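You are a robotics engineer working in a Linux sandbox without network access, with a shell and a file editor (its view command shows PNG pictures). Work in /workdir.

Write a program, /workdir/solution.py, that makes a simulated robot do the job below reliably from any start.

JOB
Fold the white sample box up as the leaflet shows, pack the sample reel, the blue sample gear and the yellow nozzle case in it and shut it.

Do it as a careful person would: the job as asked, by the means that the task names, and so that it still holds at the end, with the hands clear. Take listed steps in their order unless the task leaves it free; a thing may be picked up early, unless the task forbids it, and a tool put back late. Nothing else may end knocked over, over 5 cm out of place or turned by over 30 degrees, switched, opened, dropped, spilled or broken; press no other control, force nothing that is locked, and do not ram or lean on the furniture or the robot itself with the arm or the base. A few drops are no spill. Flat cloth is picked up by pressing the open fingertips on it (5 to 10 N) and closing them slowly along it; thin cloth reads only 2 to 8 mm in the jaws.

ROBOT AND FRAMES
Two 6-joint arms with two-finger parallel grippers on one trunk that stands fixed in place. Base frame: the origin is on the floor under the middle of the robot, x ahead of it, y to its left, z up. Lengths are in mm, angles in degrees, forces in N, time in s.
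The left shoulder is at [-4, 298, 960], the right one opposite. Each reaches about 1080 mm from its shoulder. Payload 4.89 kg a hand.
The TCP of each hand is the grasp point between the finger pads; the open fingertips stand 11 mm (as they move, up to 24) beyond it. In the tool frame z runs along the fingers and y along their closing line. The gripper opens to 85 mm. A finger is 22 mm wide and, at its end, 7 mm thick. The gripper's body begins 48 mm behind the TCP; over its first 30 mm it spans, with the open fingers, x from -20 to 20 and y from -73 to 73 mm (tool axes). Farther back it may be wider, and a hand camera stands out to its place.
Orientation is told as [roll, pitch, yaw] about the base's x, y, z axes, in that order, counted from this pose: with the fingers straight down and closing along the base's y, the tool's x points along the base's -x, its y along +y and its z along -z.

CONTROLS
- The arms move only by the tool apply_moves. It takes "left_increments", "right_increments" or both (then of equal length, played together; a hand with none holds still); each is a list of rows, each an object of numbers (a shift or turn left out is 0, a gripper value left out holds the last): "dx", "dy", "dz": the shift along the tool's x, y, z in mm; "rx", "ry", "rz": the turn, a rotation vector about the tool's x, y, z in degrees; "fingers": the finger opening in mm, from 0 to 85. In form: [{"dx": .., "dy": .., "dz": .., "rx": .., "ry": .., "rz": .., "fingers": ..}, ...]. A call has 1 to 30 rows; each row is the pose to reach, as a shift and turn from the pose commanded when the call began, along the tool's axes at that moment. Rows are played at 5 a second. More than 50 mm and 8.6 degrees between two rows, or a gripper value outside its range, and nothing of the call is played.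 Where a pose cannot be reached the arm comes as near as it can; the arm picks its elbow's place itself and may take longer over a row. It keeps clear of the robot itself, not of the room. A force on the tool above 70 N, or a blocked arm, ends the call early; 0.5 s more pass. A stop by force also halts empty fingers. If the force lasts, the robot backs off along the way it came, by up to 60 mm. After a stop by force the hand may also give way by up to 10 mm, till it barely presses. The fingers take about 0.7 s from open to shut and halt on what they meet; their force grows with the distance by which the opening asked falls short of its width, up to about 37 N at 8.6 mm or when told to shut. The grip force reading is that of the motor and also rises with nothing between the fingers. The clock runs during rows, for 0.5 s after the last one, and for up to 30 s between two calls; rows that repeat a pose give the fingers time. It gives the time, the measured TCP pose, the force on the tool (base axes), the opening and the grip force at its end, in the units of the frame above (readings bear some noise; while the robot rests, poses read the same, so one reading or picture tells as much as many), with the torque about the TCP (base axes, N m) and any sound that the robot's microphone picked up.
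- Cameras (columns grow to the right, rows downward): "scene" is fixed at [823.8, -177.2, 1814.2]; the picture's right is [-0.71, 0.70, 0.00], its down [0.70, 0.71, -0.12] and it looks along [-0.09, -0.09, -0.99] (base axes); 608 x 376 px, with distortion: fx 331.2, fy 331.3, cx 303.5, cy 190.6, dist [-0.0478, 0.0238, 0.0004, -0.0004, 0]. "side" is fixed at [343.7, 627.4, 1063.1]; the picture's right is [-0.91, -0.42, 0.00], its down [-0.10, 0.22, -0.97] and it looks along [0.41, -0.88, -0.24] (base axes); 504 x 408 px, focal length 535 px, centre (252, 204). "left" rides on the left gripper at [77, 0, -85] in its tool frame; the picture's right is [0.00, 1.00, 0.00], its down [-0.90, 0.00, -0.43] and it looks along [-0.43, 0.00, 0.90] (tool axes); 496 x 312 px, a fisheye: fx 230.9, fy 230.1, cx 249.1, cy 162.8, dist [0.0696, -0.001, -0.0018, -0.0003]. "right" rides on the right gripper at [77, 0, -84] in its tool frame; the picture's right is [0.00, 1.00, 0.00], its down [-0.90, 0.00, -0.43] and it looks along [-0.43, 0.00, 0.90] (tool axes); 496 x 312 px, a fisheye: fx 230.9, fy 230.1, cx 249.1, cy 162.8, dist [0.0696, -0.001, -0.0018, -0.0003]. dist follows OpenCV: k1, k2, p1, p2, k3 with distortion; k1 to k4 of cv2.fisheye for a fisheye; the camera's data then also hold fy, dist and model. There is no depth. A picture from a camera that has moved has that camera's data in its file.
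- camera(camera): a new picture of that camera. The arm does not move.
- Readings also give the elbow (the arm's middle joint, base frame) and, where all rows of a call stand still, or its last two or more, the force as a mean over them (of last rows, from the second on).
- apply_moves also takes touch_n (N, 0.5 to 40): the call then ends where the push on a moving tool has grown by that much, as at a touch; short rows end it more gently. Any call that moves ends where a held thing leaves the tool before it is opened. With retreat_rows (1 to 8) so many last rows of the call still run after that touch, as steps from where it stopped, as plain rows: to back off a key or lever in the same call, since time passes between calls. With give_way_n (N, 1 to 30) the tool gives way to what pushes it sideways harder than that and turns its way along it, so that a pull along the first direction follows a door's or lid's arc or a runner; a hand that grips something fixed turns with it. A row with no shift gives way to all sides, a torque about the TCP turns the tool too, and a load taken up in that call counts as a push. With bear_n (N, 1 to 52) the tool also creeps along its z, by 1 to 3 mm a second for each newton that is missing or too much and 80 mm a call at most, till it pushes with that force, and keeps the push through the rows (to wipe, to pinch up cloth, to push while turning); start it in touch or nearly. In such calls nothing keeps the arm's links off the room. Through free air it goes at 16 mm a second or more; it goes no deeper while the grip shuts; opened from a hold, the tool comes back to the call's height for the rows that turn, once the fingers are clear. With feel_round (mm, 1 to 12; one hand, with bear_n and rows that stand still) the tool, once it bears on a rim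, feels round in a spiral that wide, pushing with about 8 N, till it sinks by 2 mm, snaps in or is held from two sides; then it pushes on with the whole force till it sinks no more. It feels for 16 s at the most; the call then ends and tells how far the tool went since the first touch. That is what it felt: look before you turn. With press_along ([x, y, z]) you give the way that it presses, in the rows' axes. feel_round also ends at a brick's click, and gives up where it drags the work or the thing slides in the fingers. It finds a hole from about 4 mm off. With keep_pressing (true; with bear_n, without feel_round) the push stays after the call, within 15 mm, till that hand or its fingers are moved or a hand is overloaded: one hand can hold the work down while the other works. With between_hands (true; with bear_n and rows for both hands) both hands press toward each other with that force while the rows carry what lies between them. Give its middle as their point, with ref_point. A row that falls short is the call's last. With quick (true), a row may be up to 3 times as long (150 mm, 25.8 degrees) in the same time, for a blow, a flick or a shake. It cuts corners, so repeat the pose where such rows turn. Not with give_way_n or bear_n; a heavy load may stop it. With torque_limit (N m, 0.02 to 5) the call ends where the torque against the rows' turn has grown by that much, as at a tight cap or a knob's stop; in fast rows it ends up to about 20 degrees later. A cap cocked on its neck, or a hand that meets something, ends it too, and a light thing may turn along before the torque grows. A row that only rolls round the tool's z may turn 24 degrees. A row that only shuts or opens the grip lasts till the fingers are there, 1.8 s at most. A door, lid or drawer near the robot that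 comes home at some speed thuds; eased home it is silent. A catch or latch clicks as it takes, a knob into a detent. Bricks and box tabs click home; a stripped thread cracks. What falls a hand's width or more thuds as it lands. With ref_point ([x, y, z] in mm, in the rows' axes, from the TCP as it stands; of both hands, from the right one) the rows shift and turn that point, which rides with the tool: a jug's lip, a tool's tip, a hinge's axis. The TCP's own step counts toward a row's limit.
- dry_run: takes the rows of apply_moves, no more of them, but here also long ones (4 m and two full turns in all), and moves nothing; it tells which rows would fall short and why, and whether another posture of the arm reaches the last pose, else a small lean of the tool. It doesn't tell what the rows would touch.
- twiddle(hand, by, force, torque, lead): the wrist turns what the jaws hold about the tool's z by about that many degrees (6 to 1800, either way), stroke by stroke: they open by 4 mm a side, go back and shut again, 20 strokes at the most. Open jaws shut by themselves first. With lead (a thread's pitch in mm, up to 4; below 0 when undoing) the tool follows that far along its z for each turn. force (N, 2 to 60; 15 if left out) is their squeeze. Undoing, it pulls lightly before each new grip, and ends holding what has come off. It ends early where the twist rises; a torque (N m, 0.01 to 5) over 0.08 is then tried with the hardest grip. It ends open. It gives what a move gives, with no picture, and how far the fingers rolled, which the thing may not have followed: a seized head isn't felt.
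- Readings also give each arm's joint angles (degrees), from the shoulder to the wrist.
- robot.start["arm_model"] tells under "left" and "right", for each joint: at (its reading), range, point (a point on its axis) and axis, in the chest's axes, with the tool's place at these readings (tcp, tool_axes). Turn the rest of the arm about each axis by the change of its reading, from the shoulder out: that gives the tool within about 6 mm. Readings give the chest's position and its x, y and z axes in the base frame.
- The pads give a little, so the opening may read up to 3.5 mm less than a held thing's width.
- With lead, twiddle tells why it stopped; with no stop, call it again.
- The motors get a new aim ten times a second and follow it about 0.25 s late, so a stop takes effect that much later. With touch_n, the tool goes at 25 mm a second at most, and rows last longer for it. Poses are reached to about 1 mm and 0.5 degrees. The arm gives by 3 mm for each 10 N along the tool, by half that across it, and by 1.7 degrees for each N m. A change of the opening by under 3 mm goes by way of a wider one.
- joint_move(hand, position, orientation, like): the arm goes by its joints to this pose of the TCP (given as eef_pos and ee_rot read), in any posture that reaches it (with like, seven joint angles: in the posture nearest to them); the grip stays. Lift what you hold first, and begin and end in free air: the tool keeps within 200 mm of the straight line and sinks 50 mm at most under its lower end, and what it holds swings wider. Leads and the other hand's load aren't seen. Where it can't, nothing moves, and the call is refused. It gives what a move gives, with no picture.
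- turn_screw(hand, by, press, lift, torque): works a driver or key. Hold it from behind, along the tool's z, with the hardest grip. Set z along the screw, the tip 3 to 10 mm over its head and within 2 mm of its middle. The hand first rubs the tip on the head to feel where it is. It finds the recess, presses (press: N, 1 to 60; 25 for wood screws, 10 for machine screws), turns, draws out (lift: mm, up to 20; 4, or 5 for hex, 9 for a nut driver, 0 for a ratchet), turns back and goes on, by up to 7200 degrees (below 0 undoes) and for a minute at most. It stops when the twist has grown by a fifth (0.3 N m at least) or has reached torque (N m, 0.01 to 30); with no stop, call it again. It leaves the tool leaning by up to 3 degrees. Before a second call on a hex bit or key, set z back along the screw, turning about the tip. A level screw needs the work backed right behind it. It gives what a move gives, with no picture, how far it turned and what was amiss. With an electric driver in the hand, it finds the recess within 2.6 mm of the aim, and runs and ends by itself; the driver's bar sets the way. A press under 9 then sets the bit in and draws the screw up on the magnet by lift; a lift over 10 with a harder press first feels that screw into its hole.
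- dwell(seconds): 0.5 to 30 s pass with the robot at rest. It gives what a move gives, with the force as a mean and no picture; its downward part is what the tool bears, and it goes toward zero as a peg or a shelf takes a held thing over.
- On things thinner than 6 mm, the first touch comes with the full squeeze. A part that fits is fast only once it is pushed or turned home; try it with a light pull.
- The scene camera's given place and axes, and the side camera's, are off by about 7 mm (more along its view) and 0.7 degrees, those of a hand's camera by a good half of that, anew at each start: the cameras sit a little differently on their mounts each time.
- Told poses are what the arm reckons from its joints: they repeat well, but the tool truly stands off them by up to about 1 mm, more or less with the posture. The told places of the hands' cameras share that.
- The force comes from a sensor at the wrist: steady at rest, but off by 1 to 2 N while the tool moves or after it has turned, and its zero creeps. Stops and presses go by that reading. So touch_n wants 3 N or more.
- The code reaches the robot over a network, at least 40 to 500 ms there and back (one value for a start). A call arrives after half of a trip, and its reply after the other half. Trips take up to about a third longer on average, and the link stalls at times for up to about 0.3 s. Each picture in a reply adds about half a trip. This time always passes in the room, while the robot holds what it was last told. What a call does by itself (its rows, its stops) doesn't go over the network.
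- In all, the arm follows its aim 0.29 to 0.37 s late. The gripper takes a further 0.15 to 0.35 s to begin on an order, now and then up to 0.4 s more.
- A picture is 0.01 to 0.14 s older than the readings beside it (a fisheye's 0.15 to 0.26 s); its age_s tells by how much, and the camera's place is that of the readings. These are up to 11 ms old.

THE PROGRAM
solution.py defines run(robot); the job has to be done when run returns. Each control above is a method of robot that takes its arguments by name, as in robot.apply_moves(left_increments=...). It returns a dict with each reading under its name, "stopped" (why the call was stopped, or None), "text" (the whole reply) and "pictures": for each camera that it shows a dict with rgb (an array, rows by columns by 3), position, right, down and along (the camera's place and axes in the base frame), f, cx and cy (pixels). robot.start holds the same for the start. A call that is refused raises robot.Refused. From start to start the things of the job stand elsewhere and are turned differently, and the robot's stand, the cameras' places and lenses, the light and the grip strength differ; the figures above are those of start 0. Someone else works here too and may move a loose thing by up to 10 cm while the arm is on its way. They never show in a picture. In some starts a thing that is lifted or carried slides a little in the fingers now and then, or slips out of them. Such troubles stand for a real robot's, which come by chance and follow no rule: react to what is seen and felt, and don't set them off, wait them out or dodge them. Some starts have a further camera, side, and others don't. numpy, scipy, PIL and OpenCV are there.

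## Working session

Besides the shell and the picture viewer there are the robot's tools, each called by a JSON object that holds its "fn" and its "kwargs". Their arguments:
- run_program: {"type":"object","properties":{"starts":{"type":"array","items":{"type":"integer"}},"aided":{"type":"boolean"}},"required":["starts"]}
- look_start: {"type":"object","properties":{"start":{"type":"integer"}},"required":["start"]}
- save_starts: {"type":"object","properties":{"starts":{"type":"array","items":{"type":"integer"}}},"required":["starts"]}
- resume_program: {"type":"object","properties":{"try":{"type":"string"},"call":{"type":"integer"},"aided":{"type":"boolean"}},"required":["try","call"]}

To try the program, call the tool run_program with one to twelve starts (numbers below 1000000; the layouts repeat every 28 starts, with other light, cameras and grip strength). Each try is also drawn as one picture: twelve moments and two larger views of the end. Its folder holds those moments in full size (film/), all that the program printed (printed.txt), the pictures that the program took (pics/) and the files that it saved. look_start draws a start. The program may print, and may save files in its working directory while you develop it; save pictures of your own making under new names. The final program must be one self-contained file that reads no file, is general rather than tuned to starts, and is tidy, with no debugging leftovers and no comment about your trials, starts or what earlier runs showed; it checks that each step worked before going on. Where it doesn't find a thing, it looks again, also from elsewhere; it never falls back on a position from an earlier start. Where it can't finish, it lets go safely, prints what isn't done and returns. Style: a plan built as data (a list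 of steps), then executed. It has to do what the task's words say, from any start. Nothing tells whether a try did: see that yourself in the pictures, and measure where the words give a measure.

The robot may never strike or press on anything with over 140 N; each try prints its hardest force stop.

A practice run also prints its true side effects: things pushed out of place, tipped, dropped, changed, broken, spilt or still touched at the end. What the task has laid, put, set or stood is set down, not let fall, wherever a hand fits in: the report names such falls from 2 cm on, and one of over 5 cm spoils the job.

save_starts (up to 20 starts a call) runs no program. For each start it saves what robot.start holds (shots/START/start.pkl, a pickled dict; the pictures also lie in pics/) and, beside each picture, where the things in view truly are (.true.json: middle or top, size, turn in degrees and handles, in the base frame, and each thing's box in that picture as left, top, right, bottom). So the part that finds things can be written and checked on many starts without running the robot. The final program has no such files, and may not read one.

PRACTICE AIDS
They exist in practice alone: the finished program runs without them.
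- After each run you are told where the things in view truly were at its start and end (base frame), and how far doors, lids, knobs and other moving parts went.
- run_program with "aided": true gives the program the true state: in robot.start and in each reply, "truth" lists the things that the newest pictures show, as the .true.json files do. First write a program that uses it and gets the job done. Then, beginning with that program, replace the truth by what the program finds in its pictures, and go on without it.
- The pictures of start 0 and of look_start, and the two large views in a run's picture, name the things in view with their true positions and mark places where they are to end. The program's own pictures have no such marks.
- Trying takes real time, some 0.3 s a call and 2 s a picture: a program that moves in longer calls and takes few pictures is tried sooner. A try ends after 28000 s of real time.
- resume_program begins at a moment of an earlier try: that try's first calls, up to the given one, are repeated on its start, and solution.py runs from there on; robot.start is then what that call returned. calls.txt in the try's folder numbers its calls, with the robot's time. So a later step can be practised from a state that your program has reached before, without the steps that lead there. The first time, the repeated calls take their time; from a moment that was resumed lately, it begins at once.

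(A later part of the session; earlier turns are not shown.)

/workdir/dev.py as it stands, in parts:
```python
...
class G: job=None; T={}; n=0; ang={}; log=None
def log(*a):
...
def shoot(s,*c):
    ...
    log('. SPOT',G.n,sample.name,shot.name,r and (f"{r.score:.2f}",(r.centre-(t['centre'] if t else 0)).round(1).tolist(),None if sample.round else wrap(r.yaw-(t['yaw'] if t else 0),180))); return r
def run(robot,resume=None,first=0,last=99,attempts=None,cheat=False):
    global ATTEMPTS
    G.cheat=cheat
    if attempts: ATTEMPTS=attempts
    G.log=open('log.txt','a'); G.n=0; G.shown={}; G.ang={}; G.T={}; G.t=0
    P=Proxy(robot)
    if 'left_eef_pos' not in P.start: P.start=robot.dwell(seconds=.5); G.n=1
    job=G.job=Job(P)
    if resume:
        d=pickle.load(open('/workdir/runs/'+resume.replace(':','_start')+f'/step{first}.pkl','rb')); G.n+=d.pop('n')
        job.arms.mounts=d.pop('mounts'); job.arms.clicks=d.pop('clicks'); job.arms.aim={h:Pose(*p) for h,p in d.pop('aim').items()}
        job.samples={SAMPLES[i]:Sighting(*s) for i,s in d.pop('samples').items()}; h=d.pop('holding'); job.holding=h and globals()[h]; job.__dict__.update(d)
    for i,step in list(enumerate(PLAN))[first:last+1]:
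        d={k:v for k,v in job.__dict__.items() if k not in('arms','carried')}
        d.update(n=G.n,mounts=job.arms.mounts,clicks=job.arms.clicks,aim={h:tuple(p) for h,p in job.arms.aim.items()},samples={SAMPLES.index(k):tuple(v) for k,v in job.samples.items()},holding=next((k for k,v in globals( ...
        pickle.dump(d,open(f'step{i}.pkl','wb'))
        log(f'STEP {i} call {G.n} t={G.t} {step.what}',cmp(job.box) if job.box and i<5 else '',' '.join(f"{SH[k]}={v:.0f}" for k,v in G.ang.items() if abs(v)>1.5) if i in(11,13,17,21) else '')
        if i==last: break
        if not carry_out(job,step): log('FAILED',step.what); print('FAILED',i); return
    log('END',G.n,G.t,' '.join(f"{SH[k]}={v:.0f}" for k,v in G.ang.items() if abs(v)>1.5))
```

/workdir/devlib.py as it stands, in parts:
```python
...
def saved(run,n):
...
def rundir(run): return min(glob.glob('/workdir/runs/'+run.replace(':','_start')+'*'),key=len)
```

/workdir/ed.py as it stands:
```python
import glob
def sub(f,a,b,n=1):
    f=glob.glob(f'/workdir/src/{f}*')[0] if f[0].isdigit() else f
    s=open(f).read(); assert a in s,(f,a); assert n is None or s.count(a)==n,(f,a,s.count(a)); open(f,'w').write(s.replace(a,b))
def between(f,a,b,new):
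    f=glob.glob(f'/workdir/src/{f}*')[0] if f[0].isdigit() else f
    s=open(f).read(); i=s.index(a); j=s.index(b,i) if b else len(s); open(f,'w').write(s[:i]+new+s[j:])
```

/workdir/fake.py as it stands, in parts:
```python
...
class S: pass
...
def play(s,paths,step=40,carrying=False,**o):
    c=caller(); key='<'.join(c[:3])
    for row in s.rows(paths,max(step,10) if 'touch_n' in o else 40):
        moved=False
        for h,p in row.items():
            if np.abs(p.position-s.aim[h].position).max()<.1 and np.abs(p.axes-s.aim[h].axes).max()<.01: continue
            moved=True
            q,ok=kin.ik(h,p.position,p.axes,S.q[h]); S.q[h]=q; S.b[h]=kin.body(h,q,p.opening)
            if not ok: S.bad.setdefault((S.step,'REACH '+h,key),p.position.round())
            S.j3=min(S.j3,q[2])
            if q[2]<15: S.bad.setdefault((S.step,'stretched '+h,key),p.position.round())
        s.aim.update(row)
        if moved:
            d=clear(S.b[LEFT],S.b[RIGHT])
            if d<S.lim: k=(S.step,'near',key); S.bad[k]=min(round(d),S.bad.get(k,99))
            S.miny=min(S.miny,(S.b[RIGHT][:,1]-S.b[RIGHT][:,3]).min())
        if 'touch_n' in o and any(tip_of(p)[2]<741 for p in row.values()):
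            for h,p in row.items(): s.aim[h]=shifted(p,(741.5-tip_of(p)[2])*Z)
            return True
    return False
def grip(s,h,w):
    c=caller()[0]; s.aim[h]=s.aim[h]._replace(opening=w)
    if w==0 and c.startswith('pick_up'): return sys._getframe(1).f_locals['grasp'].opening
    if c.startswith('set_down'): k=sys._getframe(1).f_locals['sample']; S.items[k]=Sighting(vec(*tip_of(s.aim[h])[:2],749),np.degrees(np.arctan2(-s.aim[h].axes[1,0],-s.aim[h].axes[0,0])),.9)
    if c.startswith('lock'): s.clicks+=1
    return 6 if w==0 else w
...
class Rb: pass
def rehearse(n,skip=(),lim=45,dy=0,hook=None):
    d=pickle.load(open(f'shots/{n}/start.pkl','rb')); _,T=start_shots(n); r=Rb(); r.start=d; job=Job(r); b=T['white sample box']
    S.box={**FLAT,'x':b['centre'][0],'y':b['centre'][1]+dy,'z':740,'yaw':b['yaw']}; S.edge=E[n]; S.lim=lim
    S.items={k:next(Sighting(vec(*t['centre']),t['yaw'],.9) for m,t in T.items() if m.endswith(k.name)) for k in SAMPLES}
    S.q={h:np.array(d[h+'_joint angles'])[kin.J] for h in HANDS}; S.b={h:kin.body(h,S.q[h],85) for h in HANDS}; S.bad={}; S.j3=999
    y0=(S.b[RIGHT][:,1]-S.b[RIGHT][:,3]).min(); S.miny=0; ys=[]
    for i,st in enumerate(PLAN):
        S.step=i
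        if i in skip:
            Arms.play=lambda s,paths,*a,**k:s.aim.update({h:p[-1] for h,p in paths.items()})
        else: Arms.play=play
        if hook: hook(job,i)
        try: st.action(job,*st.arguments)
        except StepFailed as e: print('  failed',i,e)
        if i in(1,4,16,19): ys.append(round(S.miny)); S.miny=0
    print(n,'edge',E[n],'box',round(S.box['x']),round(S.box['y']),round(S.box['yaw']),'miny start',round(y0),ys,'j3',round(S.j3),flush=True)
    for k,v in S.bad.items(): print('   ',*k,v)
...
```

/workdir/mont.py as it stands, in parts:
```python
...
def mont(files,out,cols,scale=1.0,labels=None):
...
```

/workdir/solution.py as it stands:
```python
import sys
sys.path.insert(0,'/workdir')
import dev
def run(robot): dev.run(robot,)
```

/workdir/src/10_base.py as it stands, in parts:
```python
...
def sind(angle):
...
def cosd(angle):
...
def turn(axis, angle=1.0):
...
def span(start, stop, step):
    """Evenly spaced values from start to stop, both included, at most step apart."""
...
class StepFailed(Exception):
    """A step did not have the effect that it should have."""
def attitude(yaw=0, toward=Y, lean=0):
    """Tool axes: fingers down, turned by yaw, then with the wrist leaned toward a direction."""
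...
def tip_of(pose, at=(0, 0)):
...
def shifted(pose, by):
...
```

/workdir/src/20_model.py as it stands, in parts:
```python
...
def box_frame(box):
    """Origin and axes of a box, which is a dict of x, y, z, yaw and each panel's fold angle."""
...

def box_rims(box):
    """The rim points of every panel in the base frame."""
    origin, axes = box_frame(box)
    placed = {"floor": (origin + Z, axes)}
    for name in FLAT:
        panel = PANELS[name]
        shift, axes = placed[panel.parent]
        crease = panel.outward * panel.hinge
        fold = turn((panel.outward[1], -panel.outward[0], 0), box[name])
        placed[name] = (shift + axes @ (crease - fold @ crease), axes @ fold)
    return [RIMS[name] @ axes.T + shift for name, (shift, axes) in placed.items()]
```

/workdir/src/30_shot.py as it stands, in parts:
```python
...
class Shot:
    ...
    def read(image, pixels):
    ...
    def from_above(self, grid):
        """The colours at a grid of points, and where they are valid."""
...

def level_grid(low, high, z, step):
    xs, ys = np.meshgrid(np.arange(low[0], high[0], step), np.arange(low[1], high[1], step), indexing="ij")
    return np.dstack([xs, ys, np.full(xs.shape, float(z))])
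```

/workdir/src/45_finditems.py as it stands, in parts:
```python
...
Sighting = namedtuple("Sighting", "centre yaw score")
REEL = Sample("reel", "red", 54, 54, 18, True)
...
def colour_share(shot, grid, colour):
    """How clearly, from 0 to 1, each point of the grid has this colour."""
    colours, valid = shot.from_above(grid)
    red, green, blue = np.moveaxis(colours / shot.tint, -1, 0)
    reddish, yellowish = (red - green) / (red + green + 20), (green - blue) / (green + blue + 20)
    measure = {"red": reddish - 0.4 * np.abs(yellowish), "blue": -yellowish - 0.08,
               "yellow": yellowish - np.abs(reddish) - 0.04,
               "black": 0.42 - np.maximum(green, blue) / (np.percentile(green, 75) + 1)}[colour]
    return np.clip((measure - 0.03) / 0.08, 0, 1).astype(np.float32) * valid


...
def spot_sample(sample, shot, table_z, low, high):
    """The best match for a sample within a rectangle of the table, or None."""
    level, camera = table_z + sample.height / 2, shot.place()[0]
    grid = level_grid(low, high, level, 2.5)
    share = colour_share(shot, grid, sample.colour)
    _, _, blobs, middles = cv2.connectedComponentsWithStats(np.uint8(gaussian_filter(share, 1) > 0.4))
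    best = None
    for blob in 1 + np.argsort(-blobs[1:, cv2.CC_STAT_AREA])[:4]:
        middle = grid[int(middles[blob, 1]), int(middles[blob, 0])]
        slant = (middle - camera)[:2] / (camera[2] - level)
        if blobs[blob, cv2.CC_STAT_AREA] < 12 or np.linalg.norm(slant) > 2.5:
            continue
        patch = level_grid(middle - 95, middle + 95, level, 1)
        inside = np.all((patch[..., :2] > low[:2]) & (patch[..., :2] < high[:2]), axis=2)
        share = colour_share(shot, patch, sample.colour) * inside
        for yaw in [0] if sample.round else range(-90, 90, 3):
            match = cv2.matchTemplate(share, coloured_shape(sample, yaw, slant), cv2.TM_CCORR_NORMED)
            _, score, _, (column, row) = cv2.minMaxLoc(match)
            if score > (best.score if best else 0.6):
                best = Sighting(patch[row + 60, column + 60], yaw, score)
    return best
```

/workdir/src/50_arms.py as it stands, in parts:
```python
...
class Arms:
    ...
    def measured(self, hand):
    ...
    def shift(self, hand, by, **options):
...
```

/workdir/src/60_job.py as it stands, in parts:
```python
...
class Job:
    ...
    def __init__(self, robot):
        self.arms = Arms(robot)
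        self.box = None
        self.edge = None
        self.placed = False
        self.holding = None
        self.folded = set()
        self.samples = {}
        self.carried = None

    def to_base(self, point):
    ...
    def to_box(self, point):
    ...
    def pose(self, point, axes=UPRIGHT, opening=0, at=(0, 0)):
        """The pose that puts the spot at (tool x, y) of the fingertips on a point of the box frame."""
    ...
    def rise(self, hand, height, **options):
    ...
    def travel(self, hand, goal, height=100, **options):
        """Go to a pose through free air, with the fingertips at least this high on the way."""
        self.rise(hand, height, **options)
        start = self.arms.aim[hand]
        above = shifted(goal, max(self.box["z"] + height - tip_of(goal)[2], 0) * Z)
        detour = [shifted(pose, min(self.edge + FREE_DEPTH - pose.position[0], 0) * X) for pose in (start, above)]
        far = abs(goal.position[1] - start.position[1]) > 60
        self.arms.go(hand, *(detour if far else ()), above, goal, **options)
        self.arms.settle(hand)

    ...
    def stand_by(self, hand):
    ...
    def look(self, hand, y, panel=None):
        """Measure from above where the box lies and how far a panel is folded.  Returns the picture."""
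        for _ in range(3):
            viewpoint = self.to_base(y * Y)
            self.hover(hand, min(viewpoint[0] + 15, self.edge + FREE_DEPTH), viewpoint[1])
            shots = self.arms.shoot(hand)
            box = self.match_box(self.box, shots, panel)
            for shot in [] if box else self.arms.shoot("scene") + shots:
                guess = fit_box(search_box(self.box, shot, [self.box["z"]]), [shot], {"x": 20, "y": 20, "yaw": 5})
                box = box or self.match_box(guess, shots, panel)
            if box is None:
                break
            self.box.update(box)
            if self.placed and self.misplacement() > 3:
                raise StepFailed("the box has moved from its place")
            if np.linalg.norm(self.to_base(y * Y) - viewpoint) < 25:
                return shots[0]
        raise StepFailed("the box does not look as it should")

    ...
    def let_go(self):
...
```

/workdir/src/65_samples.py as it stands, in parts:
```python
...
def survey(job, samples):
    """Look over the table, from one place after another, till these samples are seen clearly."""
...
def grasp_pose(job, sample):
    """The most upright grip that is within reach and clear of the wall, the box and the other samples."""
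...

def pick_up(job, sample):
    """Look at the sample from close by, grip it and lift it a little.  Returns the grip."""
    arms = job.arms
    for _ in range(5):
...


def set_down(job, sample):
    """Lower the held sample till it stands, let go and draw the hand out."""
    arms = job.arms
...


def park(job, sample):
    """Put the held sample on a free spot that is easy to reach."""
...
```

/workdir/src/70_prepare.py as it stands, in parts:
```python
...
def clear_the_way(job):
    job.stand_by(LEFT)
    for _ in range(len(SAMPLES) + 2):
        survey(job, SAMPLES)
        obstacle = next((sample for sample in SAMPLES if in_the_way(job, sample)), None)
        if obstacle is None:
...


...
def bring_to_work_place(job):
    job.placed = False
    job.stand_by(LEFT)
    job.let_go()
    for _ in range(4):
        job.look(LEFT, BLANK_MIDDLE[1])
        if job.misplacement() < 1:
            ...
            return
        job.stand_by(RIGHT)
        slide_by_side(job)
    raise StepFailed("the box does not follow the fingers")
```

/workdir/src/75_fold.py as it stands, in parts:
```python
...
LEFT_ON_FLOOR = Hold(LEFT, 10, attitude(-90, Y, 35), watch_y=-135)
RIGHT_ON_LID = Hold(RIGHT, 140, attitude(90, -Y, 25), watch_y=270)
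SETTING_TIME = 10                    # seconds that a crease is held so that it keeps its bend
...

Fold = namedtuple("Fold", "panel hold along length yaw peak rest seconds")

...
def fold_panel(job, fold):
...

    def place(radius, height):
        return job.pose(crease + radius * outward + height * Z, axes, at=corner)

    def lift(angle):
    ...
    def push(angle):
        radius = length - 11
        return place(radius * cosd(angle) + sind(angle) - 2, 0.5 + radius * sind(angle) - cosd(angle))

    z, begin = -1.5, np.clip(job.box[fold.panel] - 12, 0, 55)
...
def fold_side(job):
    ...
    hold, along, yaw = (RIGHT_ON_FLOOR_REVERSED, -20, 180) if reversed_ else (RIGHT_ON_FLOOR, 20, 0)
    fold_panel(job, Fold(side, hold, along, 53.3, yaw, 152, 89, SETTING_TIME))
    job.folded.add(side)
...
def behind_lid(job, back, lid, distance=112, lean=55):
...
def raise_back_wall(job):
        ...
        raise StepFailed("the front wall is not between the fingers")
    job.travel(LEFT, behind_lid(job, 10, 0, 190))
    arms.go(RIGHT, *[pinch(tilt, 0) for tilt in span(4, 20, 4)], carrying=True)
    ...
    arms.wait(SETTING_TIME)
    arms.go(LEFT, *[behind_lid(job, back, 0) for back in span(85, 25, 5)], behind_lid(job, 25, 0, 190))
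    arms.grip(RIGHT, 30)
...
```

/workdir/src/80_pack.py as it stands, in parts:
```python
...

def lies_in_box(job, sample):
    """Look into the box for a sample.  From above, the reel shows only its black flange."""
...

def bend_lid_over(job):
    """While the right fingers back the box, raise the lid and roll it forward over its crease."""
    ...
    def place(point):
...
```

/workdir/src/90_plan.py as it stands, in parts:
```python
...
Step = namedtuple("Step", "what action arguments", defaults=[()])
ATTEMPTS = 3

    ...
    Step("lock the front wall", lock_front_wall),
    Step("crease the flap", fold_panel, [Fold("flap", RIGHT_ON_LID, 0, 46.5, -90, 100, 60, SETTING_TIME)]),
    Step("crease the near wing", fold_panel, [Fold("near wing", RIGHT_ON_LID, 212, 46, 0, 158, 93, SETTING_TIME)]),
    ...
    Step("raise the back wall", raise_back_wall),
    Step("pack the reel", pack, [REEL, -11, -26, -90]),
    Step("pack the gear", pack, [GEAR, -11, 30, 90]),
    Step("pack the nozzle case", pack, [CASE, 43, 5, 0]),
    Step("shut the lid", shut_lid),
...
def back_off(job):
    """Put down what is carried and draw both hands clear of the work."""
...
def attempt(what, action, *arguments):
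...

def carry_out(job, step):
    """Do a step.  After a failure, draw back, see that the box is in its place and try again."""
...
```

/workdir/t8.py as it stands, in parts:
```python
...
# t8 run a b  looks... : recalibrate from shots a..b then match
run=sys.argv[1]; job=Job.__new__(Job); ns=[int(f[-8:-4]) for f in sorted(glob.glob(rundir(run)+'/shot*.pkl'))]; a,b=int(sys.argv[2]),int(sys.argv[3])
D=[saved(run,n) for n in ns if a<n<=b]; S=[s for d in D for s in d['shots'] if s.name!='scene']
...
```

View /workdir/v/a.png

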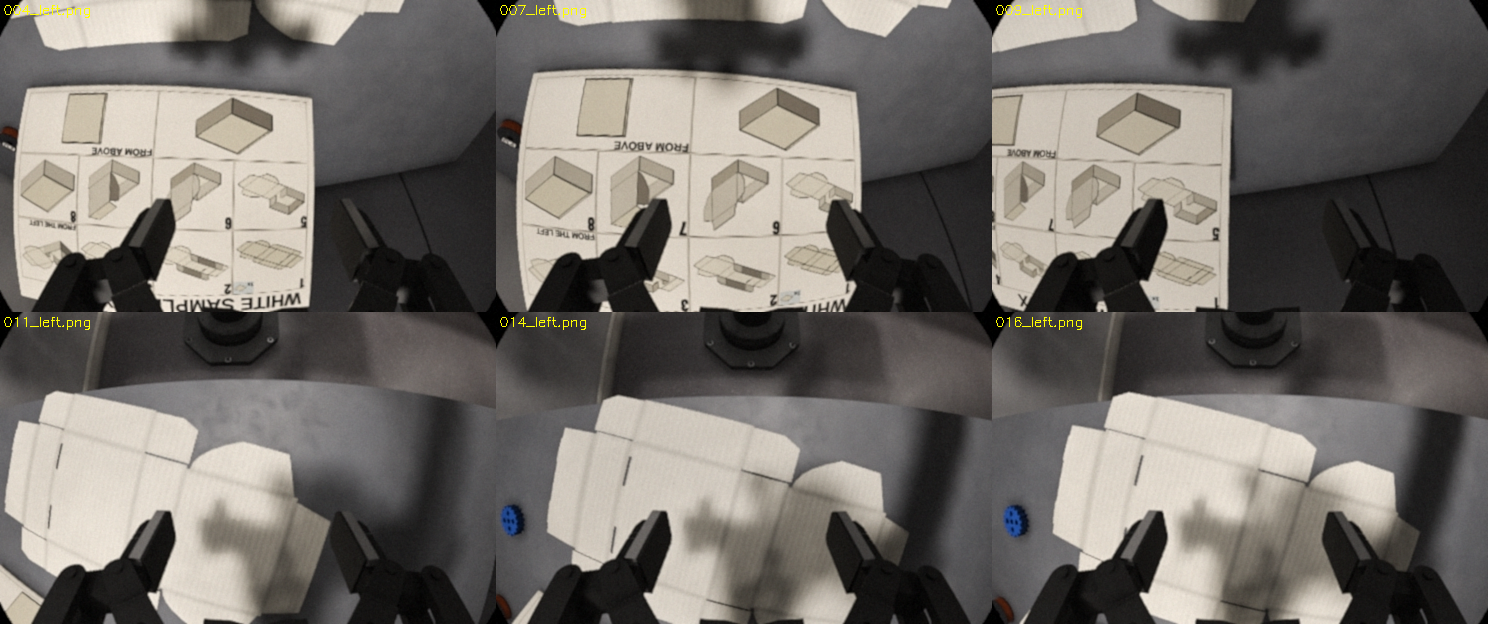

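```bash
cd /workdir && cat > /tmp/e.py <<'E'
from ed import *
sub('60','''        self.holding = None
        self.folded''','''        self.holding = None
        self.watcher = None
        self.folded''')
sub('60','''        self.rise(hand, height, **options)
        start =''','''        watcher, self.watcher = self.watcher, None
        if watcher == OTHER[hand]:
            self.stand_by(watcher)
        self.rise(hand, height, **options)
        start =''')
sub('60','''            shots = self.arms.shoot(hand)
''','''            self.watcher = hand
            shots = self.arms.shoot(hand)
''')
between('65','def pick_up','def park','''def take(job, sample, grasp, play):
    """Come down on the sample with the fingers this much wider than it, grip it and lift it a little."""
    arms, astride = job.arms, grasp._replace(opening=grasp.opening + play)
    job.travel(RIGHT, shifted(astride, 65 * Z))
    arms.go(RIGHT, astride, step=5, touch_n=4)
    if arms.measured(RIGHT).position[2] > grasp.position[2] + 5:
        raise StepFailed(f"the fingers met something on the way down to the {sample.name}")
    if abs(arms.grip(RIGHT, 0) - grasp.opening) > 4:
        raise StepFailed(f"the {sample.name} is not squarely in the fingers")
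    job.carried = sample
    job.rise(RIGHT, CARRY_HEIGHT, carrying=True)


def pick_up(job, sample):
    """Look at the sample from close by and take it off the table.  Returns the grip."""
    for _ in range(5):
        expected, grasp = job.samples[sample].centre, grasp_pose(job, sample)
        job.travel(RIGHT, shifted(grasp, 105 * Z + 35 * grasp.axes[:, 0])._replace(opening=80))
        seen = spot_sample(sample, job.arms.shoot(RIGHT)[0], job.box["z"], expected - 150, expected + 150)
        if seen is None:
            survey(job, [sample])
            continue
        job.samples[sample] = seen
        if np.linalg.norm(seen.centre - expected) < 12:
            grasp = grasp_pose(job, sample)
            take(job, sample, grasp, 26)
            return grasp
    raise StepFailed(f"the {sample.name} cannot be made out from close by")


def set_down(job, sample, highest):
    """Lower the held sample till it stands, let go and draw the hand out."""
    arms = job.arms
    touched = arms.shift(RIGHT, -(job.tip(RIGHT)[2] + 12) * Z, step=3, touch_n=3, carrying=True)
    if not touched or job.tip(RIGHT)[2] > highest:
        raise StepFailed(f"the {sample.name} found no place to stand")
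    arms.grip(RIGHT, arms.measured(RIGHT).opening + 9)
    job.carried = None
    job.samples[sample] = job.samples[sample]._replace(centre=job.to_base((*job.tip(RIGHT)[:2], sample.height / 2)))
    job.rise(RIGHT, 100)


''')
sub('65','    set_down(job, sample)\n','    set_down(job, sample, CARRY_HEIGHT)\n')
sub('70','''    job.placed = False
    job.stand_by(LEFT)
''','''    job.placed = False
''')
sub('70','''        job.stand_by(RIGHT)
        slide_by_side''','''        job.stand_by(RIGHT)
        slide_by_side''')
sub('75','''    job.stand_by(LEFT)
    job.let_go()
    job.look(RIGHT, 0)
''','''    job.let_go()
    job.look(RIGHT, 0)
''')
between('80','def lies_in_box','def bend_lid_over','''def find_in_box(job, sample):
    """Where a sample lies in the box (box frame), or None.  From above, the reel shows only its black flange."""
    shot = job.look(RIGHT, 0)
    middle, half = job.to_base(CARD * Z), vec(HALF_WIDTH, HALF_DEPTH, 0)
    top = sample._replace(colour="black") if sample is REEL else sample
    seen = spot_sample(top, shot, middle[2], middle - half, middle + half)
    return seen and job.to_box(seen.centre)


def fetch(job, sample, x, y, axes):
    """Bring a sample over a place in the box, gripped upright across its width."""
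    grasp = pick_up(job, sample)
    if grasp.axes[2, 2] > -cosd(1) or grasp.opening != sample.width:
        park(job, sample)
        pick_up(job, sample)
    job.travel(RIGHT, job.pose((x, -130, CARRY_HEIGHT), axes), CARRY_HEIGHT, step=25, carrying=True)
    job.travel(RIGHT, job.pose((x, y, OVER_WALLS), axes), OVER_WALLS, step=25, carrying=True)


def pack(job, sample, x, y, yaw):
    """Set a sample at its place on the box's floor, clear of where the wings and the flap come down."""
    axes = attitude(yaw)
    for _ in range(4):
        centre = find_in_box(job, sample)
        if centre is None:
            fetch(job, sample, x, y, axes)
        elif abs((centre - (x, y, 0)) @ axes[:, 0]) > 5:
            take(job, sample, job.pose((*centre[:2], 5), axes, sample.width), 9)
            job.arms.go(RIGHT, job.pose((x, y, CARRY_HEIGHT), axes), step=10, carrying=True)
        else:
            return
        set_down(job, sample, 12)
    raise StepFailed(f"the {sample.name} does not stay at its place")


''')
sub('90','[REEL, -11, -26, -90]','[REEL, -13, -27, -90]')
sub('90','[GEAR, -11, 30, 90]','[GEAR, -13, 32, 90]')
sub('90','[CASE, 43, 5, 0]','[CASE, 42, 4, 0]')
sub('90','ATTEMPTS = 3','ATTEMPTS = 5')
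between('90','def carry_out','def run','''def recover(job, placed):
    """Draw back, and see that a box that was at the work place is there again."""
    if job.box:
        back_off(job)
    if placed:
        bring_to_work_place(job)


def carry_out(job, step):
    placed = job.placed
    for _ in range(ATTEMPTS):
        if attempt(step.what, step.action, job, *step.arguments):
            return True
        if not any(attempt("get ready again", recover, job, placed) for _ in range(3)):
            break
    return False


''')
E
PYTHONPATH=. python3 /tmp/e.py; sed -n '/^def bring_to/,$p' src/70_prepare.py; python3 fake.py '[0,1,7,8,17,20,21]' 'lim=4'
```

```text
def bring_to_work_place(job):
    job.placed = False
    job.let_go()
    for _ in range(4):
        job.look(LEFT, BLANK_MIDDLE[1])
        if job.misplacement() < 1:
            job.placed = True
            return
        job.stand_by(RIGHT)
        slide_by_side(job)
    raise StepFailed("the box does not follow the fingers")


  failed 17 the reel is not squarely in the fingers
  failed 18 the gear is not squarely in the fingers
  failed 19 the nozzle case is not squarely in the fingers
0 edge 602 box 754 -116 -15 miny start -683 [-683, -561, -561, -581] j3 26
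  failed 1 the reel is not squarely in the fingers
  failed 17 the reel is not squarely in the fingers
  failed 18 the gear is not squarely in the fingers
  failed 19 the nozzle case is not squarely in the fingers
1 edge 503 box 617 -129 -1 miny start -581 [-581, -557, -557, -560] j3 60
  failed 17 the reel is not squarely in the fingers
  failed 18 the gear is not squarely in the fingers
  failed 19 the nozzle case is not squarely in the fingers
7 edge 500 box 638 -203 5 miny start -647 [-647, -561, -557, -578] j3 40
  failed 17 the reel is not squarely in the fingers
  failed 18 the gear is not squarely in the fingers
  failed 19 the nozzle case is not squarely in the fingers
8 edge 451 box 622 62 -163 miny start -530 [-530, -482, -461, -538] j3 67
  failed 17 the reel is not squarely in the fingers
  failed 18 the gear is not squarely in the fingers
  failed 19 the nozzle case is not squarely in the fingers
17 edge 603 box 840 -56 13 miny start -666 [-666, -513, -513, -588] j3 26
  failed 17 the reel is not squarely in the fingers
  failed 18 the gear is not squarely in the fingers
  failed 19 the nozzle case is not squarely in the fingers
20 edge 602 box 751 -145 -39 miny start -555 [-555, -561, -561, -565] j3 26
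  failed 17 the reel is not squarely in the fingers
  failed 18 the gear is not squarely in the fingers
  failed 19 the nozzle case is not squarely in the fingers
21 edge 548 box 801 49 165 miny start -550 [-550, -483, -456, -560] j3 34
```

```bash
cd /workdir && sed -i "s/c.startswith('pick_up')/c.startswith('take')/" fake.py && python3 fake.py '[0,1,7,8,17,20,21]' 'lim=4'; ./mk final; python3 -m pyflakes solution.py 2>/dev/null; python3 -c "import solution"
```

```text
0 edge 602 box 754 -116 -15 miny start -683 [-683, -561, -561, -581] j3 26
1 edge 503 box 617 -129 -1 miny start -581 [-581, -557, -557, -560] j3 60
7 edge 500 box 638 -203 5 miny start -647 [-647, -561, -557, -578] j3 40
8 edge 451 box 622 62 -163 miny start -530 [-530, -482, -461, -560] j3 67
17 edge 603 box 840 -56 13 miny start -666 [-666, -513, -513, -588] j3 26
20 edge 602 box 751 -145 -39 miny start -555 [-555, -561, -561, -565] j3 26
21 edge 548 box 801 49 165 miny start -550 [-550, -483, -456, -563] j3 34
```

{"fn": "run_program", "kwargs": {"starts": [64,76]}}

```text
start 64: the program ran to its end; ended at 1057 s after 441 calls; force stops 0; side effects: none; picture: runs/040_start64/film.png
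truly, at the start (base frame, mm): white sample box middle [622.0, 62.0, 741.0], turned -163.0 degrees; sample reel middle [577.0, -367.0, 749.0], turned -25.0 degrees; white sample box inside top [622.0, 61.0, 742.0], turned -163.0 degrees; blue sample gear middle [733.0, -312.0, 748.0], turned -6.0 degrees; yellow nozzle case middle [805.0, -290.0, 748.0], turned -121.0 degrees; white sample box right front ear middle [491.0, 124.0, 741.0], turned to -0.0 degrees (shut 90.0, open 0.0); white sample box right side middle [518.0, 31.0, 741.0], turned to -0.0 degrees (shut 90.0, open 0.0); white sample box front wall middle [594.0, 154.0, 741.0], turned to -0.0 degrees (shut 90.0, open 0.0); white sample box wall top middle [586.0, 182.0, 741.0], turned to -0.0 degrees (shut 90.0, open 0.0); white sample box inner wall middle [578.0, 209.0, 741.0], turned to -0.0 degrees (shut 90.0, open 0.0); white sample box right back ear middle [546.0, -60.0, 741.0], turned to 0.0 degrees (shut 90.0, open 0.0); white sample box back wall middle [649.0, -30.0, 741.0], turned to -0.0 degrees (shut 90.0, open 0.0); white sample box left front ear middle [697.0, 185.0, 741.0], turned to -0.0 degrees (shut 90.0, open 0.0); white sample box left side middle [725.0, 93.0, 741.0], turned to -0.0 degrees (shut 90.0, open 0.0); white sample box left back ear middle [752.0, 1.0, 741.0], turned to 0.0 degrees (shut 90.0, open 0.0); white sample box lid middle [676.0, -119.0, 741.0], turned to 0.0 degrees (shut 90.0, open 0.0)
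truly, at the end (base frame, mm): white sample box middle [558.0, 67.0, 741.0], turned -1.0 degrees; sample reel middle [545.0, 40.0, 751.0], turned -65.0 degrees; white sample box inside top [558.0, 68.0, 742.0], turned -1.0 degrees; blue sample gear middle [545.0, 97.0, 750.0], turned 124.0 degrees; yellow nozzle case middle [597.0, 69.0, 750.0], turned -1.0 degrees; white sample box wall top middle [557.0, -1.0, 794.0], turned to 85.7 degrees (shut 90.0, open 0.0); white sample box front wall middle [557.0, -3.0, 768.0], turned to 89.5 degrees (shut 90.0, open 0.0); white sample box inner wall middle [557.0, 2.0, 768.0], turned to 93.5 degrees (shut 90.0, open 0.0); white sample box lid flap middle [557.0, 6.0, 770.0], turned to 87.0 degrees (shut 90.0, open 0.0); white sample box right front ear middle [609.0, -2.0, 767.0], turned to 89.6 degrees (shut 90.0, open 0.0); white sample box left front ear middle [505.0, 0.0, 767.0], turned to 89.6 degrees (shut 90.0, open 0.0); white sample box lid middle [558.0, 72.0, 793.0], turned to 92.8 degrees (shut 90.0, open 0.0); white sample box right lid wing middle [634.0, 68.0, 773.0], turned to 93.5 degrees (shut 90.0, open 0.0); white sample box left lid wing middle [482.0, 70.0, 773.0], turned to 93.4 degrees (shut 90.0, open 0.0); white sample box right side middle [639.0, 65.0, 768.0], turned to 89.8 degrees (shut 90.0, open 0.0); white sample box left side middle [477.0, 68.0, 768.0], turned to 89.8 degrees (shut 90.0, open 0.0)
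truly, parts that move: white sample box right front ear turns from 90 (shut) to 0 (open) degrees: -0 at the start, -27.7 to 161.8 on the way, 89.6 at the end; white sample box right side turns from 90 (shut) to 0 (open) degrees: -0 at the start, -0 to 149.2 on the way, 89.8 at the end; white sample box front wall turns from 90 (shut) to 0 (open) degrees: -0 at the start, -0 to 90.5 on the way, 89.5 at the end; white sample box wall top turns from 90 (shut) to 0 (open) degrees: -0 at the start, -0 to 89.3 on the way, 85.7 at the end; white sample box inner wall turns from 90 (shut) to 0 (open) degrees: -0 at the start, -0 to 140.8 on the way, 93.5 at the end; white sample box right back ear turns from 90 (shut) to 0 (open) degrees: 0 at the start, -27.7 to 168 on the way, 89.5 at the end; white sample box back wall turns from 90 (shut) to 0 (open) degrees: -0 at the start, -1.6 to 90.5 on the way, 87.8 at the end; white sample box left front ear turns from 90 (shut) to 0 (open) degrees: -0 at the start, -27.7 to 166 on the way, 89.6 at the end
Could not pack the gear: the gear is not squarely in the fingers
The box is folded, packed and shut.

start 76: the program ran to its end; ended at 844 s after 406 calls; force stops 0; side effects: none; picture: runs/040_start76/film.png
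truly, at the start (base frame, mm): white sample box middle [751.0, -145.0, 741.0], turned -39.0 degrees; sample reel middle [948.0, -386.0, 749.0], turned 8.0 degrees; white sample box inside top [751.0, -144.0, 742.0], turned -39.0 degrees; blue sample gear middle [853.0, -379.0, 748.0], turned 173.0 degrees; yellow nozzle case middle [773.0, -437.0, 748.0], turned -34.0 degrees; white sample box left back ear middle [728.0, -3.0, 741.0], turned to 0.0 degrees (shut 90.0, open 0.0); white sample box left lid wing middle [797.0, 66.0, 741.0], turned to 0.0 degrees (shut 90.0, open 0.0); white sample box left side middle [667.0, -77.0, 741.0], turned to -0.0 degrees (shut 90.0, open 0.0); white sample box back wall middle [811.0, -70.0, 741.0], turned to -0.0 degrees (shut 90.0, open 0.0); white sample box left front ear middle [607.0, -152.0, 741.0], turned to -0.0 degrees (shut 90.0, open 0.0); white sample box lid middle [870.0, 1.0, 741.0], turned to 0.0 degrees (shut 90.0, open 0.0); white sample box inner wall middle [653.0, -264.0, 741.0], turned to -0.0 degrees (shut 90.0, open 0.0); white sample box lid flap middle [926.0, 70.0, 741.0], turned to 0.0 degrees (shut 90.0, open 0.0); white sample box wall top middle [671.0, -242.0, 741.0], turned to -0.0 degrees (shut 90.0, open 0.0); white sample box front wall middle [690.0, -219.0, 741.0], turned to -0.0 degrees (shut 90.0, open 0.0); white sample box right back ear middle [894.0, -139.0, 741.0], turned to 0.0 degrees (shut 90.0, open 0.0)
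truly, at the end (base frame, mm): white sample box middle [708.0, 80.0, 741.0], turned -1.0 degrees; sample reel middle [695.0, 54.0, 751.0], turned -52.0 degrees; white sample box inside top [708.0, 81.0, 742.0], turned -1.0 degrees; blue sample gear middle [853.0, -379.0, 748.0], turned 173.0 degrees; yellow nozzle case middle [773.0, -437.0, 748.0], turned -34.0 degrees; white sample box right lid wing middle [786.0, 230.0, 835.0], turned to 94.5 degrees (shut 90.0, open 0.0); white sample box lid flap middle [711.0, 288.0, 881.0], turned to 59.2 degrees (shut 90.0, open 0.0); white sample box lid middle [711.0, 241.0, 817.0], turned to -0.0 degrees (shut 90.0, open 0.0); white sample box left lid wing middle [634.0, 232.0, 835.0], turned to 93.3 degrees (shut 90.0, open 0.0); white sample box wall top middle [707.0, 12.0, 794.0], turned to 86.3 degrees (shut 90.0, open 0.0); white sample box right back ear middle [762.0, 147.0, 767.0], turned to 86.8 degrees (shut 90.0, open 0.0); white sample box left back ear middle [656.0, 149.0, 767.0], turned to 86.9 degrees (shut 90.0, open 0.0); white sample box right side middle [789.0, 78.0, 768.0], turned to 89.7 degrees (shut 90.0, open 0.0); white sample box back wall middle [709.0, 170.0, 758.0], turned to 39.5 degrees (shut 90.0, open 0.0); white sample box inner wall middle [707.0, 15.0, 768.0], turned to 92.9 degrees (shut 90.0, open 0.0); white sample box left side middle [627.0, 81.0, 768.0], turned to 89.8 degrees (shut 90.0, open 0.0)
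truly, parts that move: white sample box left back ear turns from 90 (shut) to 0 (open) degrees: 0 at the start, -27.7 to 167.4 on the way, 86.9 at the end; white sample box left lid wing turns from 90 (shut) to 0 (open) degrees: 0 at the start, 0 to 157.4 on the way, 93.3 at the end; white sample box left side turns from 90 (shut) to 0 (open) degrees: -0 at the start, -0 to 149.8 on the way, 89.8 at the end; white sample box back wall turns from 90 (shut) to 0 (open) degrees: -0 at the start, -1.6 to 39.6 on the way, 39.5 at the end; white sample box left front ear turns from 90 (shut) to 0 (open) degrees: -0 at the start, -27.7 to 164.8 on the way, 89.6 at the end; white sample box lid turns from 90 (shut) to 0 (open) degrees: 0 at the start, -0.9 to 11.5 on the way, -0 at the end; white sample box inner wall turns from 90 (shut) to 0 (open) degrees: -0 at the start, -0 to 141.3 on the way, 92.9 at the end; white sample box lid flap turns from 90 (shut) to 0 (open) degrees: 0 at the start, 0 to 103.1 on the way, 59.2 at the end
Could not pack the reel: the fingers met something on the way down to the reel
Could not pack the reel: the fingers met something on the way down to the reel
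Could not pack the reel: the fingers met something on the way down to the reel
Could not pack the reel: the fingers met something on the way down to the reel
Could not pack the reel: the fingers met something on the way down to the reel
Not done: pack the reel; pack the gear; pack the nozzle case; shut the lid
```

```bash
cd /workdir; ls runs/040_start76/pics | grep png | tail -14; cat runs/040_start76/pics/$(ls runs/040_start76/pics | grep json | tail -1); python3 - <<'E'
from devlib import *
ims=[];L=[]
fs=sorted(glob.glob('runs/040_start76/pics/*_right.png'))
ims.append(cv2.resize(cv2.imread(fs[-1])[20:200,160:340],(300,300))); L.append('040:76')
for s in (57,59,63,77,79,83):
    run=f'039:{s}'; n=[l for l in open(rundir(run)+'/log.txt') if 'SPOT' in l and 'reel' in l][-1]; print(n.strip()); n=int(n.split()[2]); d=saved(run,n)
    ims.append(cv2.resize(np.uint8(d['shots'][0].rgb[20:200,160:340,::-1]),(300,300))); L.append(run)
mont(ims,'v/a.png',4,1,L)
E
```

```text
340_right.png
359_right.png
362_right.png
365_right.png
379_right.png
390_left.png
394_right.png
406_left.png
410_right.png
422_left.png
426_right.png
437_left.png
442_right.png
453_left.png
{"position": [646.6, 117.6, 1043.1], "right": [-0.0024, 1.0, -0.0], "down": [0.9025, 0.0021, 0.4308], "along": [0.4308, 0.001, -0.9025], "f": 230.9, "cx": 249.1, "cy": 162.8, "fy": 230.1, "dist": [0.0696, -0.001, -0.0018, -0.0003], "model": "fisheye", "age_s": 0.194}. SPOT 367 reel right ('0.77', [2.8, -0.7, -0.3], None)
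. SPOT 325 reel right ('0.80', [2.0, -1.2, -0.4], None)
. SPOT 336 reel right ('0.67', [8.8, 6.9, -0.3], None)
. SPOT 326 reel right ('0.78', [2.0, -1.0, -0.7], None)
. SPOT 321 reel right ('0.80', [3.1, -1.4, 0.1], None)
. SPOT 337 reel right ('0.75', [4.3, -1.7, -0.8], None)
```

View /workdir/v/a.png

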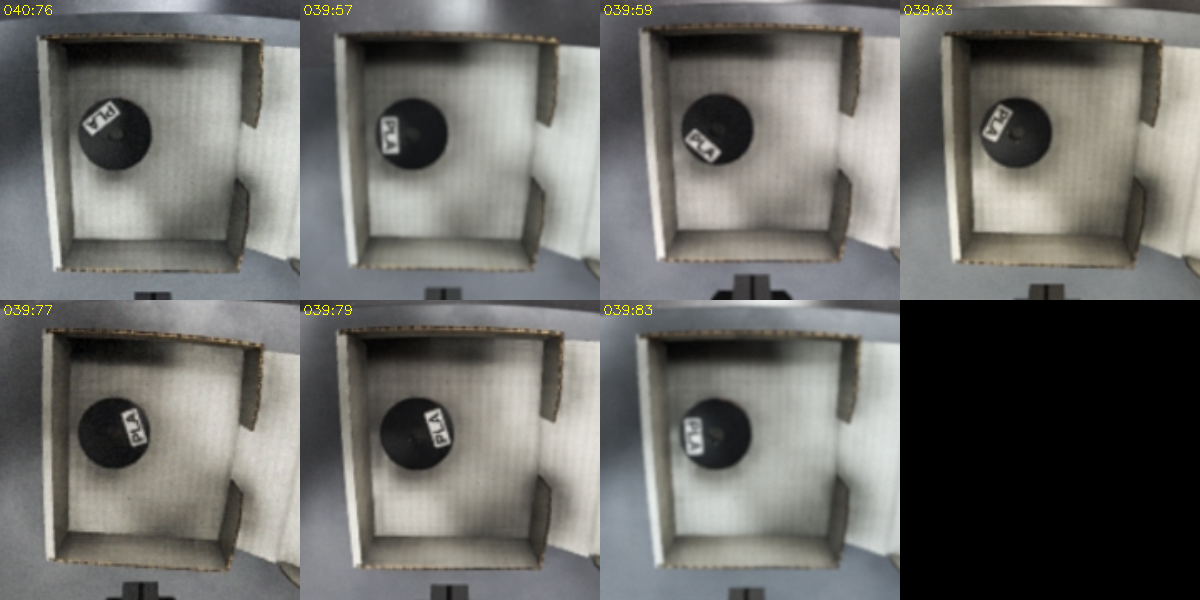

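```bash
cd /workdir && cat > /tmp/e.py <<'E'
from ed import *
sub('45','''0.04,
               "black": 0.42 - np.maximum(green, blue) / (np.percentile(green, 75) + 1)}[colour]''','0.04}[colour]')
sub('45','''        inside = np.all((patch[..., :2] > low[:2]) & (patch[..., :2] < high[:2]), axis=2)
        share = colour_share(shot, patch, sample.colour) * inside
''','''        share = colour_share(shot, patch, sample.colour)
''')
sub('40','''        colours, valid = shot.from_above(grid)
        slope = np.dstack(np.gradient(gaussian_filter(np.log(colours[..., 0] + 10), 1)))
        slope /= np.maximum(np.linalg.norm(slope, axis=2, keepdims=True), 0.1)
        slope[gaussian_filter(np.float32(valid), 1) < 0.99] = 0
''','''        slope = shot.edges_from_above(grid)
''')
sub('30','''

def level_grid''','''
    def edges_from_above(self, grid):
        """At each point of a grid the way that the picture gets brighter, of length 1 at a clear edge."""
        colours, valid = self.from_above(grid)
        slope = np.dstack(np.gradient(gaussian_filter(np.log(colours[..., 0] + 10), 1)))
        slope[gaussian_filter(np.float32(valid), 1) < 0.99] = 0
        return slope / np.maximum(np.linalg.norm(slope, axis=2, keepdims=True), 0.1)


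def level_grid''')
open('src/45_finditems.py','a').write('''def spot_flange(shot, floor_z, low, high):
    """The reel as seen from straight above, by the round edge of its black flange, or None."""
    grid, radius = level_grid(low, high, floor_z + REEL.height, 1), 31
    offsets = level_grid((-radius, -radius), (radius + 1, radius + 1), 0, 1)
    rim = np.dstack(np.gradient(np.float32(np.tanh(np.linalg.norm(offsets, axis=2) - REEL.width / 2))))
    rim /= np.linalg.norm(rim, axis=2).sum()
    _, score, _, (column, row) = cv2.minMaxLoc(cv2.matchTemplate(shot.edges_from_above(grid), rim, cv2.TM_CCORR))
    return Sighting(grid[row + radius, column + radius] - REEL.height / 2 * Z, 0, score) if score > 0.7 else None


''')
sub('80','''    """Where a sample lies in the box (box frame), or None.  From above, the reel shows only its black flange."""
''','''    """Where a sample lies in the box (box frame), or None."""
''')
sub('80','''    top = sample._replace(colour="black") if sample is REEL else sample
    seen = spot_sample(top, shot, middle[2], middle - half, middle + half)
''','''    floor = middle[2], middle - half, middle + half
    seen = spot_flange(shot, *floor) if sample is REEL else spot_sample(sample, shot, *floor)
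''')
sub('dev.py','def run(robot','''_fl=spot_flange
def spot_flange(shot,*a):
    r=_fl(shot,*a); t=G.T.get('sample reel'); log('. SPOT',G.n,'flange',r and (f"{r.score:.2f}",(r.centre-(t['centre'] if t else 0)).round(1).tolist())); return r
def run(robot''')
E
PYTHONPATH=. python3 /tmp/e.py; cat > t14.py <<'E'
from devlib import *
import inspect,devlib
src=open('src/45_finditems.py').read(); exec(src[src.index('def spot_flange'):].replace('> 0.7','> -1'))
yes=[];no=[]
for run in sorted(glob.glob('runs/03[89]*')):
  run=run[5:]
  for f in sorted(glob.glob(rundir(run)+'/shot*.pkl')):
    n=int(f[-8:-4]); d=saved(run,n); b=d['box']
    if not b or b['inner wall']!=90 or b['lid']: continue
    s=d['shots'][0]; c=vec(b['x'],b['y'],0)
    if np.linalg.norm((s.place()[0]-c)[:2])>100: continue
    r=spot_flange(s,741.5,c-(81,69.5,0),c+(81,69.5,0)); t=d['T'].get('sample reel')
    if t and np.linalg.norm((t['centre']-c)[:2])<90: yes.append((r.score,*(r.centre-t['centre'])[:2]))
    else: no.append(r.score)
yes=np.array(yes); print(len(yes),yes.min(0).round(2),yes.max(0).round(2),len(no),max(no))
E
python3 t14.py
```

```text
37 [ 0.82 -2.04 -2.04] [0.96 0.3  1.11] 42 0.21583425998687744
```

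```bash
cd /workdir && sed -i 's/score) if score > 0.7 else None/score) if score > 0.6 else None/' src/45_finditems.py && cp -r src src_v1 && cat > /tmp/e.py <<'E'
from ed import *
between('20','def box_rims',None,'''def hinged(shift, axes, panel, angle):
    """A frame turned about a panel's crease."""
    crease = panel.outward * panel.hinge
    fold = turn((panel.outward[1], -panel.outward[0], 0), angle)
    return shift + axes @ (crease - fold @ crease), axes @ fold


def box_rims(box):
    """The rim points of every panel in the base frame.  A tipped box lies on its back wall and lid."""
    origin, axes = box_frame(box)
    placed = {"floor": hinged(origin + Z, axes, PANELS["back wall"], -box["back wall"] if box.get("tipped") else 0)}
    for name in FLAT:
        placed[name] = hinged(*placed[PANELS[name].parent], PANELS[name], box[name])
    return [RIMS[name] @ axes.T + shift for name, (shift, axes) in placed.items()]


''')
sub('75','RIGHT_ON_LID = Hold(RIGHT, 140, attitude(90, -Y, 25)','RIGHT_ON_LID = Hold(RIGHT, 140, attitude(-90, -Y, 30)')
sub('75','behind_lid(job, 10, 0, 190)','behind_lid(job, 10, 0, 200)')
sub('75','behind_lid(job, 25, 0, 190)','behind_lid(job, 25, 0, 200)')
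sub('75','''Fold = namedtuple("Fold", "panel hold along length yaw peak rest seconds")''','''Fold = namedtuple("Fold", "panel hold along length yaw peak rest seconds lean", defaults=[SETTING_TIME, 0])''')
sub('75','''    def place(radius, height):
        return job.pose(crease + radius * outward + height * Z, axes, at=corner)
''','''    def place(radius, height, lean=0):
        return job.pose(crease + radius * outward + height * Z, turn(-X, lean) @ axes, at=corner)
''')
sub('75','''        radius = length - 11
        return place(radius * cosd(angle) + sind(angle) - 2, 0.5 + radius * sind(angle) - cosd(angle))
''','''        radius, lean = length - 11, np.interp(angle, (70, 120), (0, fold.lean))    # away from the holding hand
        return place(radius * cosd(angle) + sind(angle) - 2, 0.5 + radius * sind(angle) - cosd(angle), lean)
''')
sub('75','152, 89, SETTING_TIME)','152, 89)')
open('src/75_fold.py','a').write('''def tip_box(job, tipped):
    """Pinch the near side and rock the box about its back crease: onto its lid, or back onto its floor."""
    arms, box = job.arms, job.box

    def pinch(tilt, opening, z=26):
        shift, axes = hinged(0 * Z, np.eye(3), PANELS["back wall"], -tilt)
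        return job.pose(shift + axes @ (-HALF_WIDTH, 0, z), axes @ attitude(-90, -Y, 10), opening)

    job.let_go()
    job.look(LEFT, 100)
    if box.get("tipped", False) == tipped:
        return
    tilts = span(0, box["back wall"] - 2, 5)[::1 if tipped else -1]
    job.travel(LEFT, pinch(tilts[0], 30, 70), 150)
    if arms.go(LEFT, pinch(tilts[0], 30), step=5, touch_n=4):
        raise StepFailed("the fingers do not get astride the side")
    arms.grip(LEFT, 0)
    arms.go(LEFT, *[pinch(tilt, 0) for tilt in tilts], step=5)
    box["tipped"] = tipped
    arms.grip(LEFT, 30)
    arms.go(LEFT, pinch(tilts[-1], 30, 70), step=15)
    job.rise(LEFT, 150)
    job.look(LEFT, 100)


''')
between('90','    Step("crease the flap"','    Step("pack the reel"','''    Step("fold up the back wall", raise_back_wall),
    Step("tip the box onto its lid", tip_box, [True]),
    Step("fold in the flap", fold_panel, [Fold("flap", RIGHT_ON_LID, 0, 46.5, -90, 100, 60)]),
    Step("fold in the near wing", fold_panel, [Fold("near wing", RIGHT_ON_LID, 212, 46, 0, 158, 93, lean=12)]),
    Step("fold in the far wing", fold_panel, [Fold("far wing", RIGHT_ON_LID, 212, 46, 0, 158, 93, lean=12)]),
    Step("tip the box back onto its floor", tip_box, [False]),
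''')
sub('fake.py',"            if q[2]<15","""            if S.step in S.boxsteps:
                P=np.concatenate([np.concatenate([r.mean(0)+k*(r[::2]-r.mean(0)) for k in(1,.8,.6,.4,.2)]) for r in box_rims(S.job.box)]); B=S.b[h]; B=B[(np.linalg.norm(B[:,:3]-tip_of(p),axis=1)>45)]
                dd=(cdist(B[:,:3],P)-B[:,3:]).min()
                if dd<25: k=(S.step,'box '+h,key); S.bad[k]=min(round(dd),S.bad.get(k,99))
            if q[2]<15""")
sub('fake.py',"hook=None):","hook=None,boxsteps=()):\n    S.boxsteps=boxsteps")
sub('fake.py',"job=Job(r);","job=S.job=Job(r);")
sub('fake.py',"if i in(1,4,16,19)","if i in(1,4,18,21)")
E
PYTHONPATH=. python3 /tmp/e.py; python3 fake.py '[3]' 'lim=35,skip=range(2,13),boxsteps=range(13,19)'
```

```text
  failed 2 the fingers did not reach the cardTraceback (most recent call last):
  File "/workdir/fake.py", line 78, in <module>
    for n in eval(sys.argv[1]): rehearse(n,**eval('dict(%s)'%(sys.argv[2] if len(sys.argv)>2 else '')))
                                ~~~~~~~~^^^^^^^^^^^^^^^^^^^^^^^^^^^^^^^^^^^^^^^^^^^^^^^^^^^^^^^^^^^^^^^
  File "/workdir/fake.py", line 72, in rehearse
    try: st.action(job,*st.arguments)
         ~~~~~~~~~^^^^^^^^^^^^^^^^^^^
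  File "/workdir/src/80_pack.py", line 26, in pack
    centre = find_in_box(job, sample)
  File "/workdir/src/80_pack.py", line 8, in find_in_box
    seen = spot_flange(shot, *floor) if sample is REEL else spot_sample(sample, shot, *floor)
           ~~~~~~~~~~~^^^^^^^^^^^^^^
  File "/workdir/src/45_finditems.py", line 63, in spot_flange
    _, score, _, (column, row) = cv2.minMaxLoc(cv2.matchTemplate(shot.edges_from_above(grid), rim, cv2.TM_CCORR))
                                                                 ^^^^^^^^^^^^^^^^^^^^^
AttributeError: 'NoneType' object has no attribute 'edges_from_above'
```

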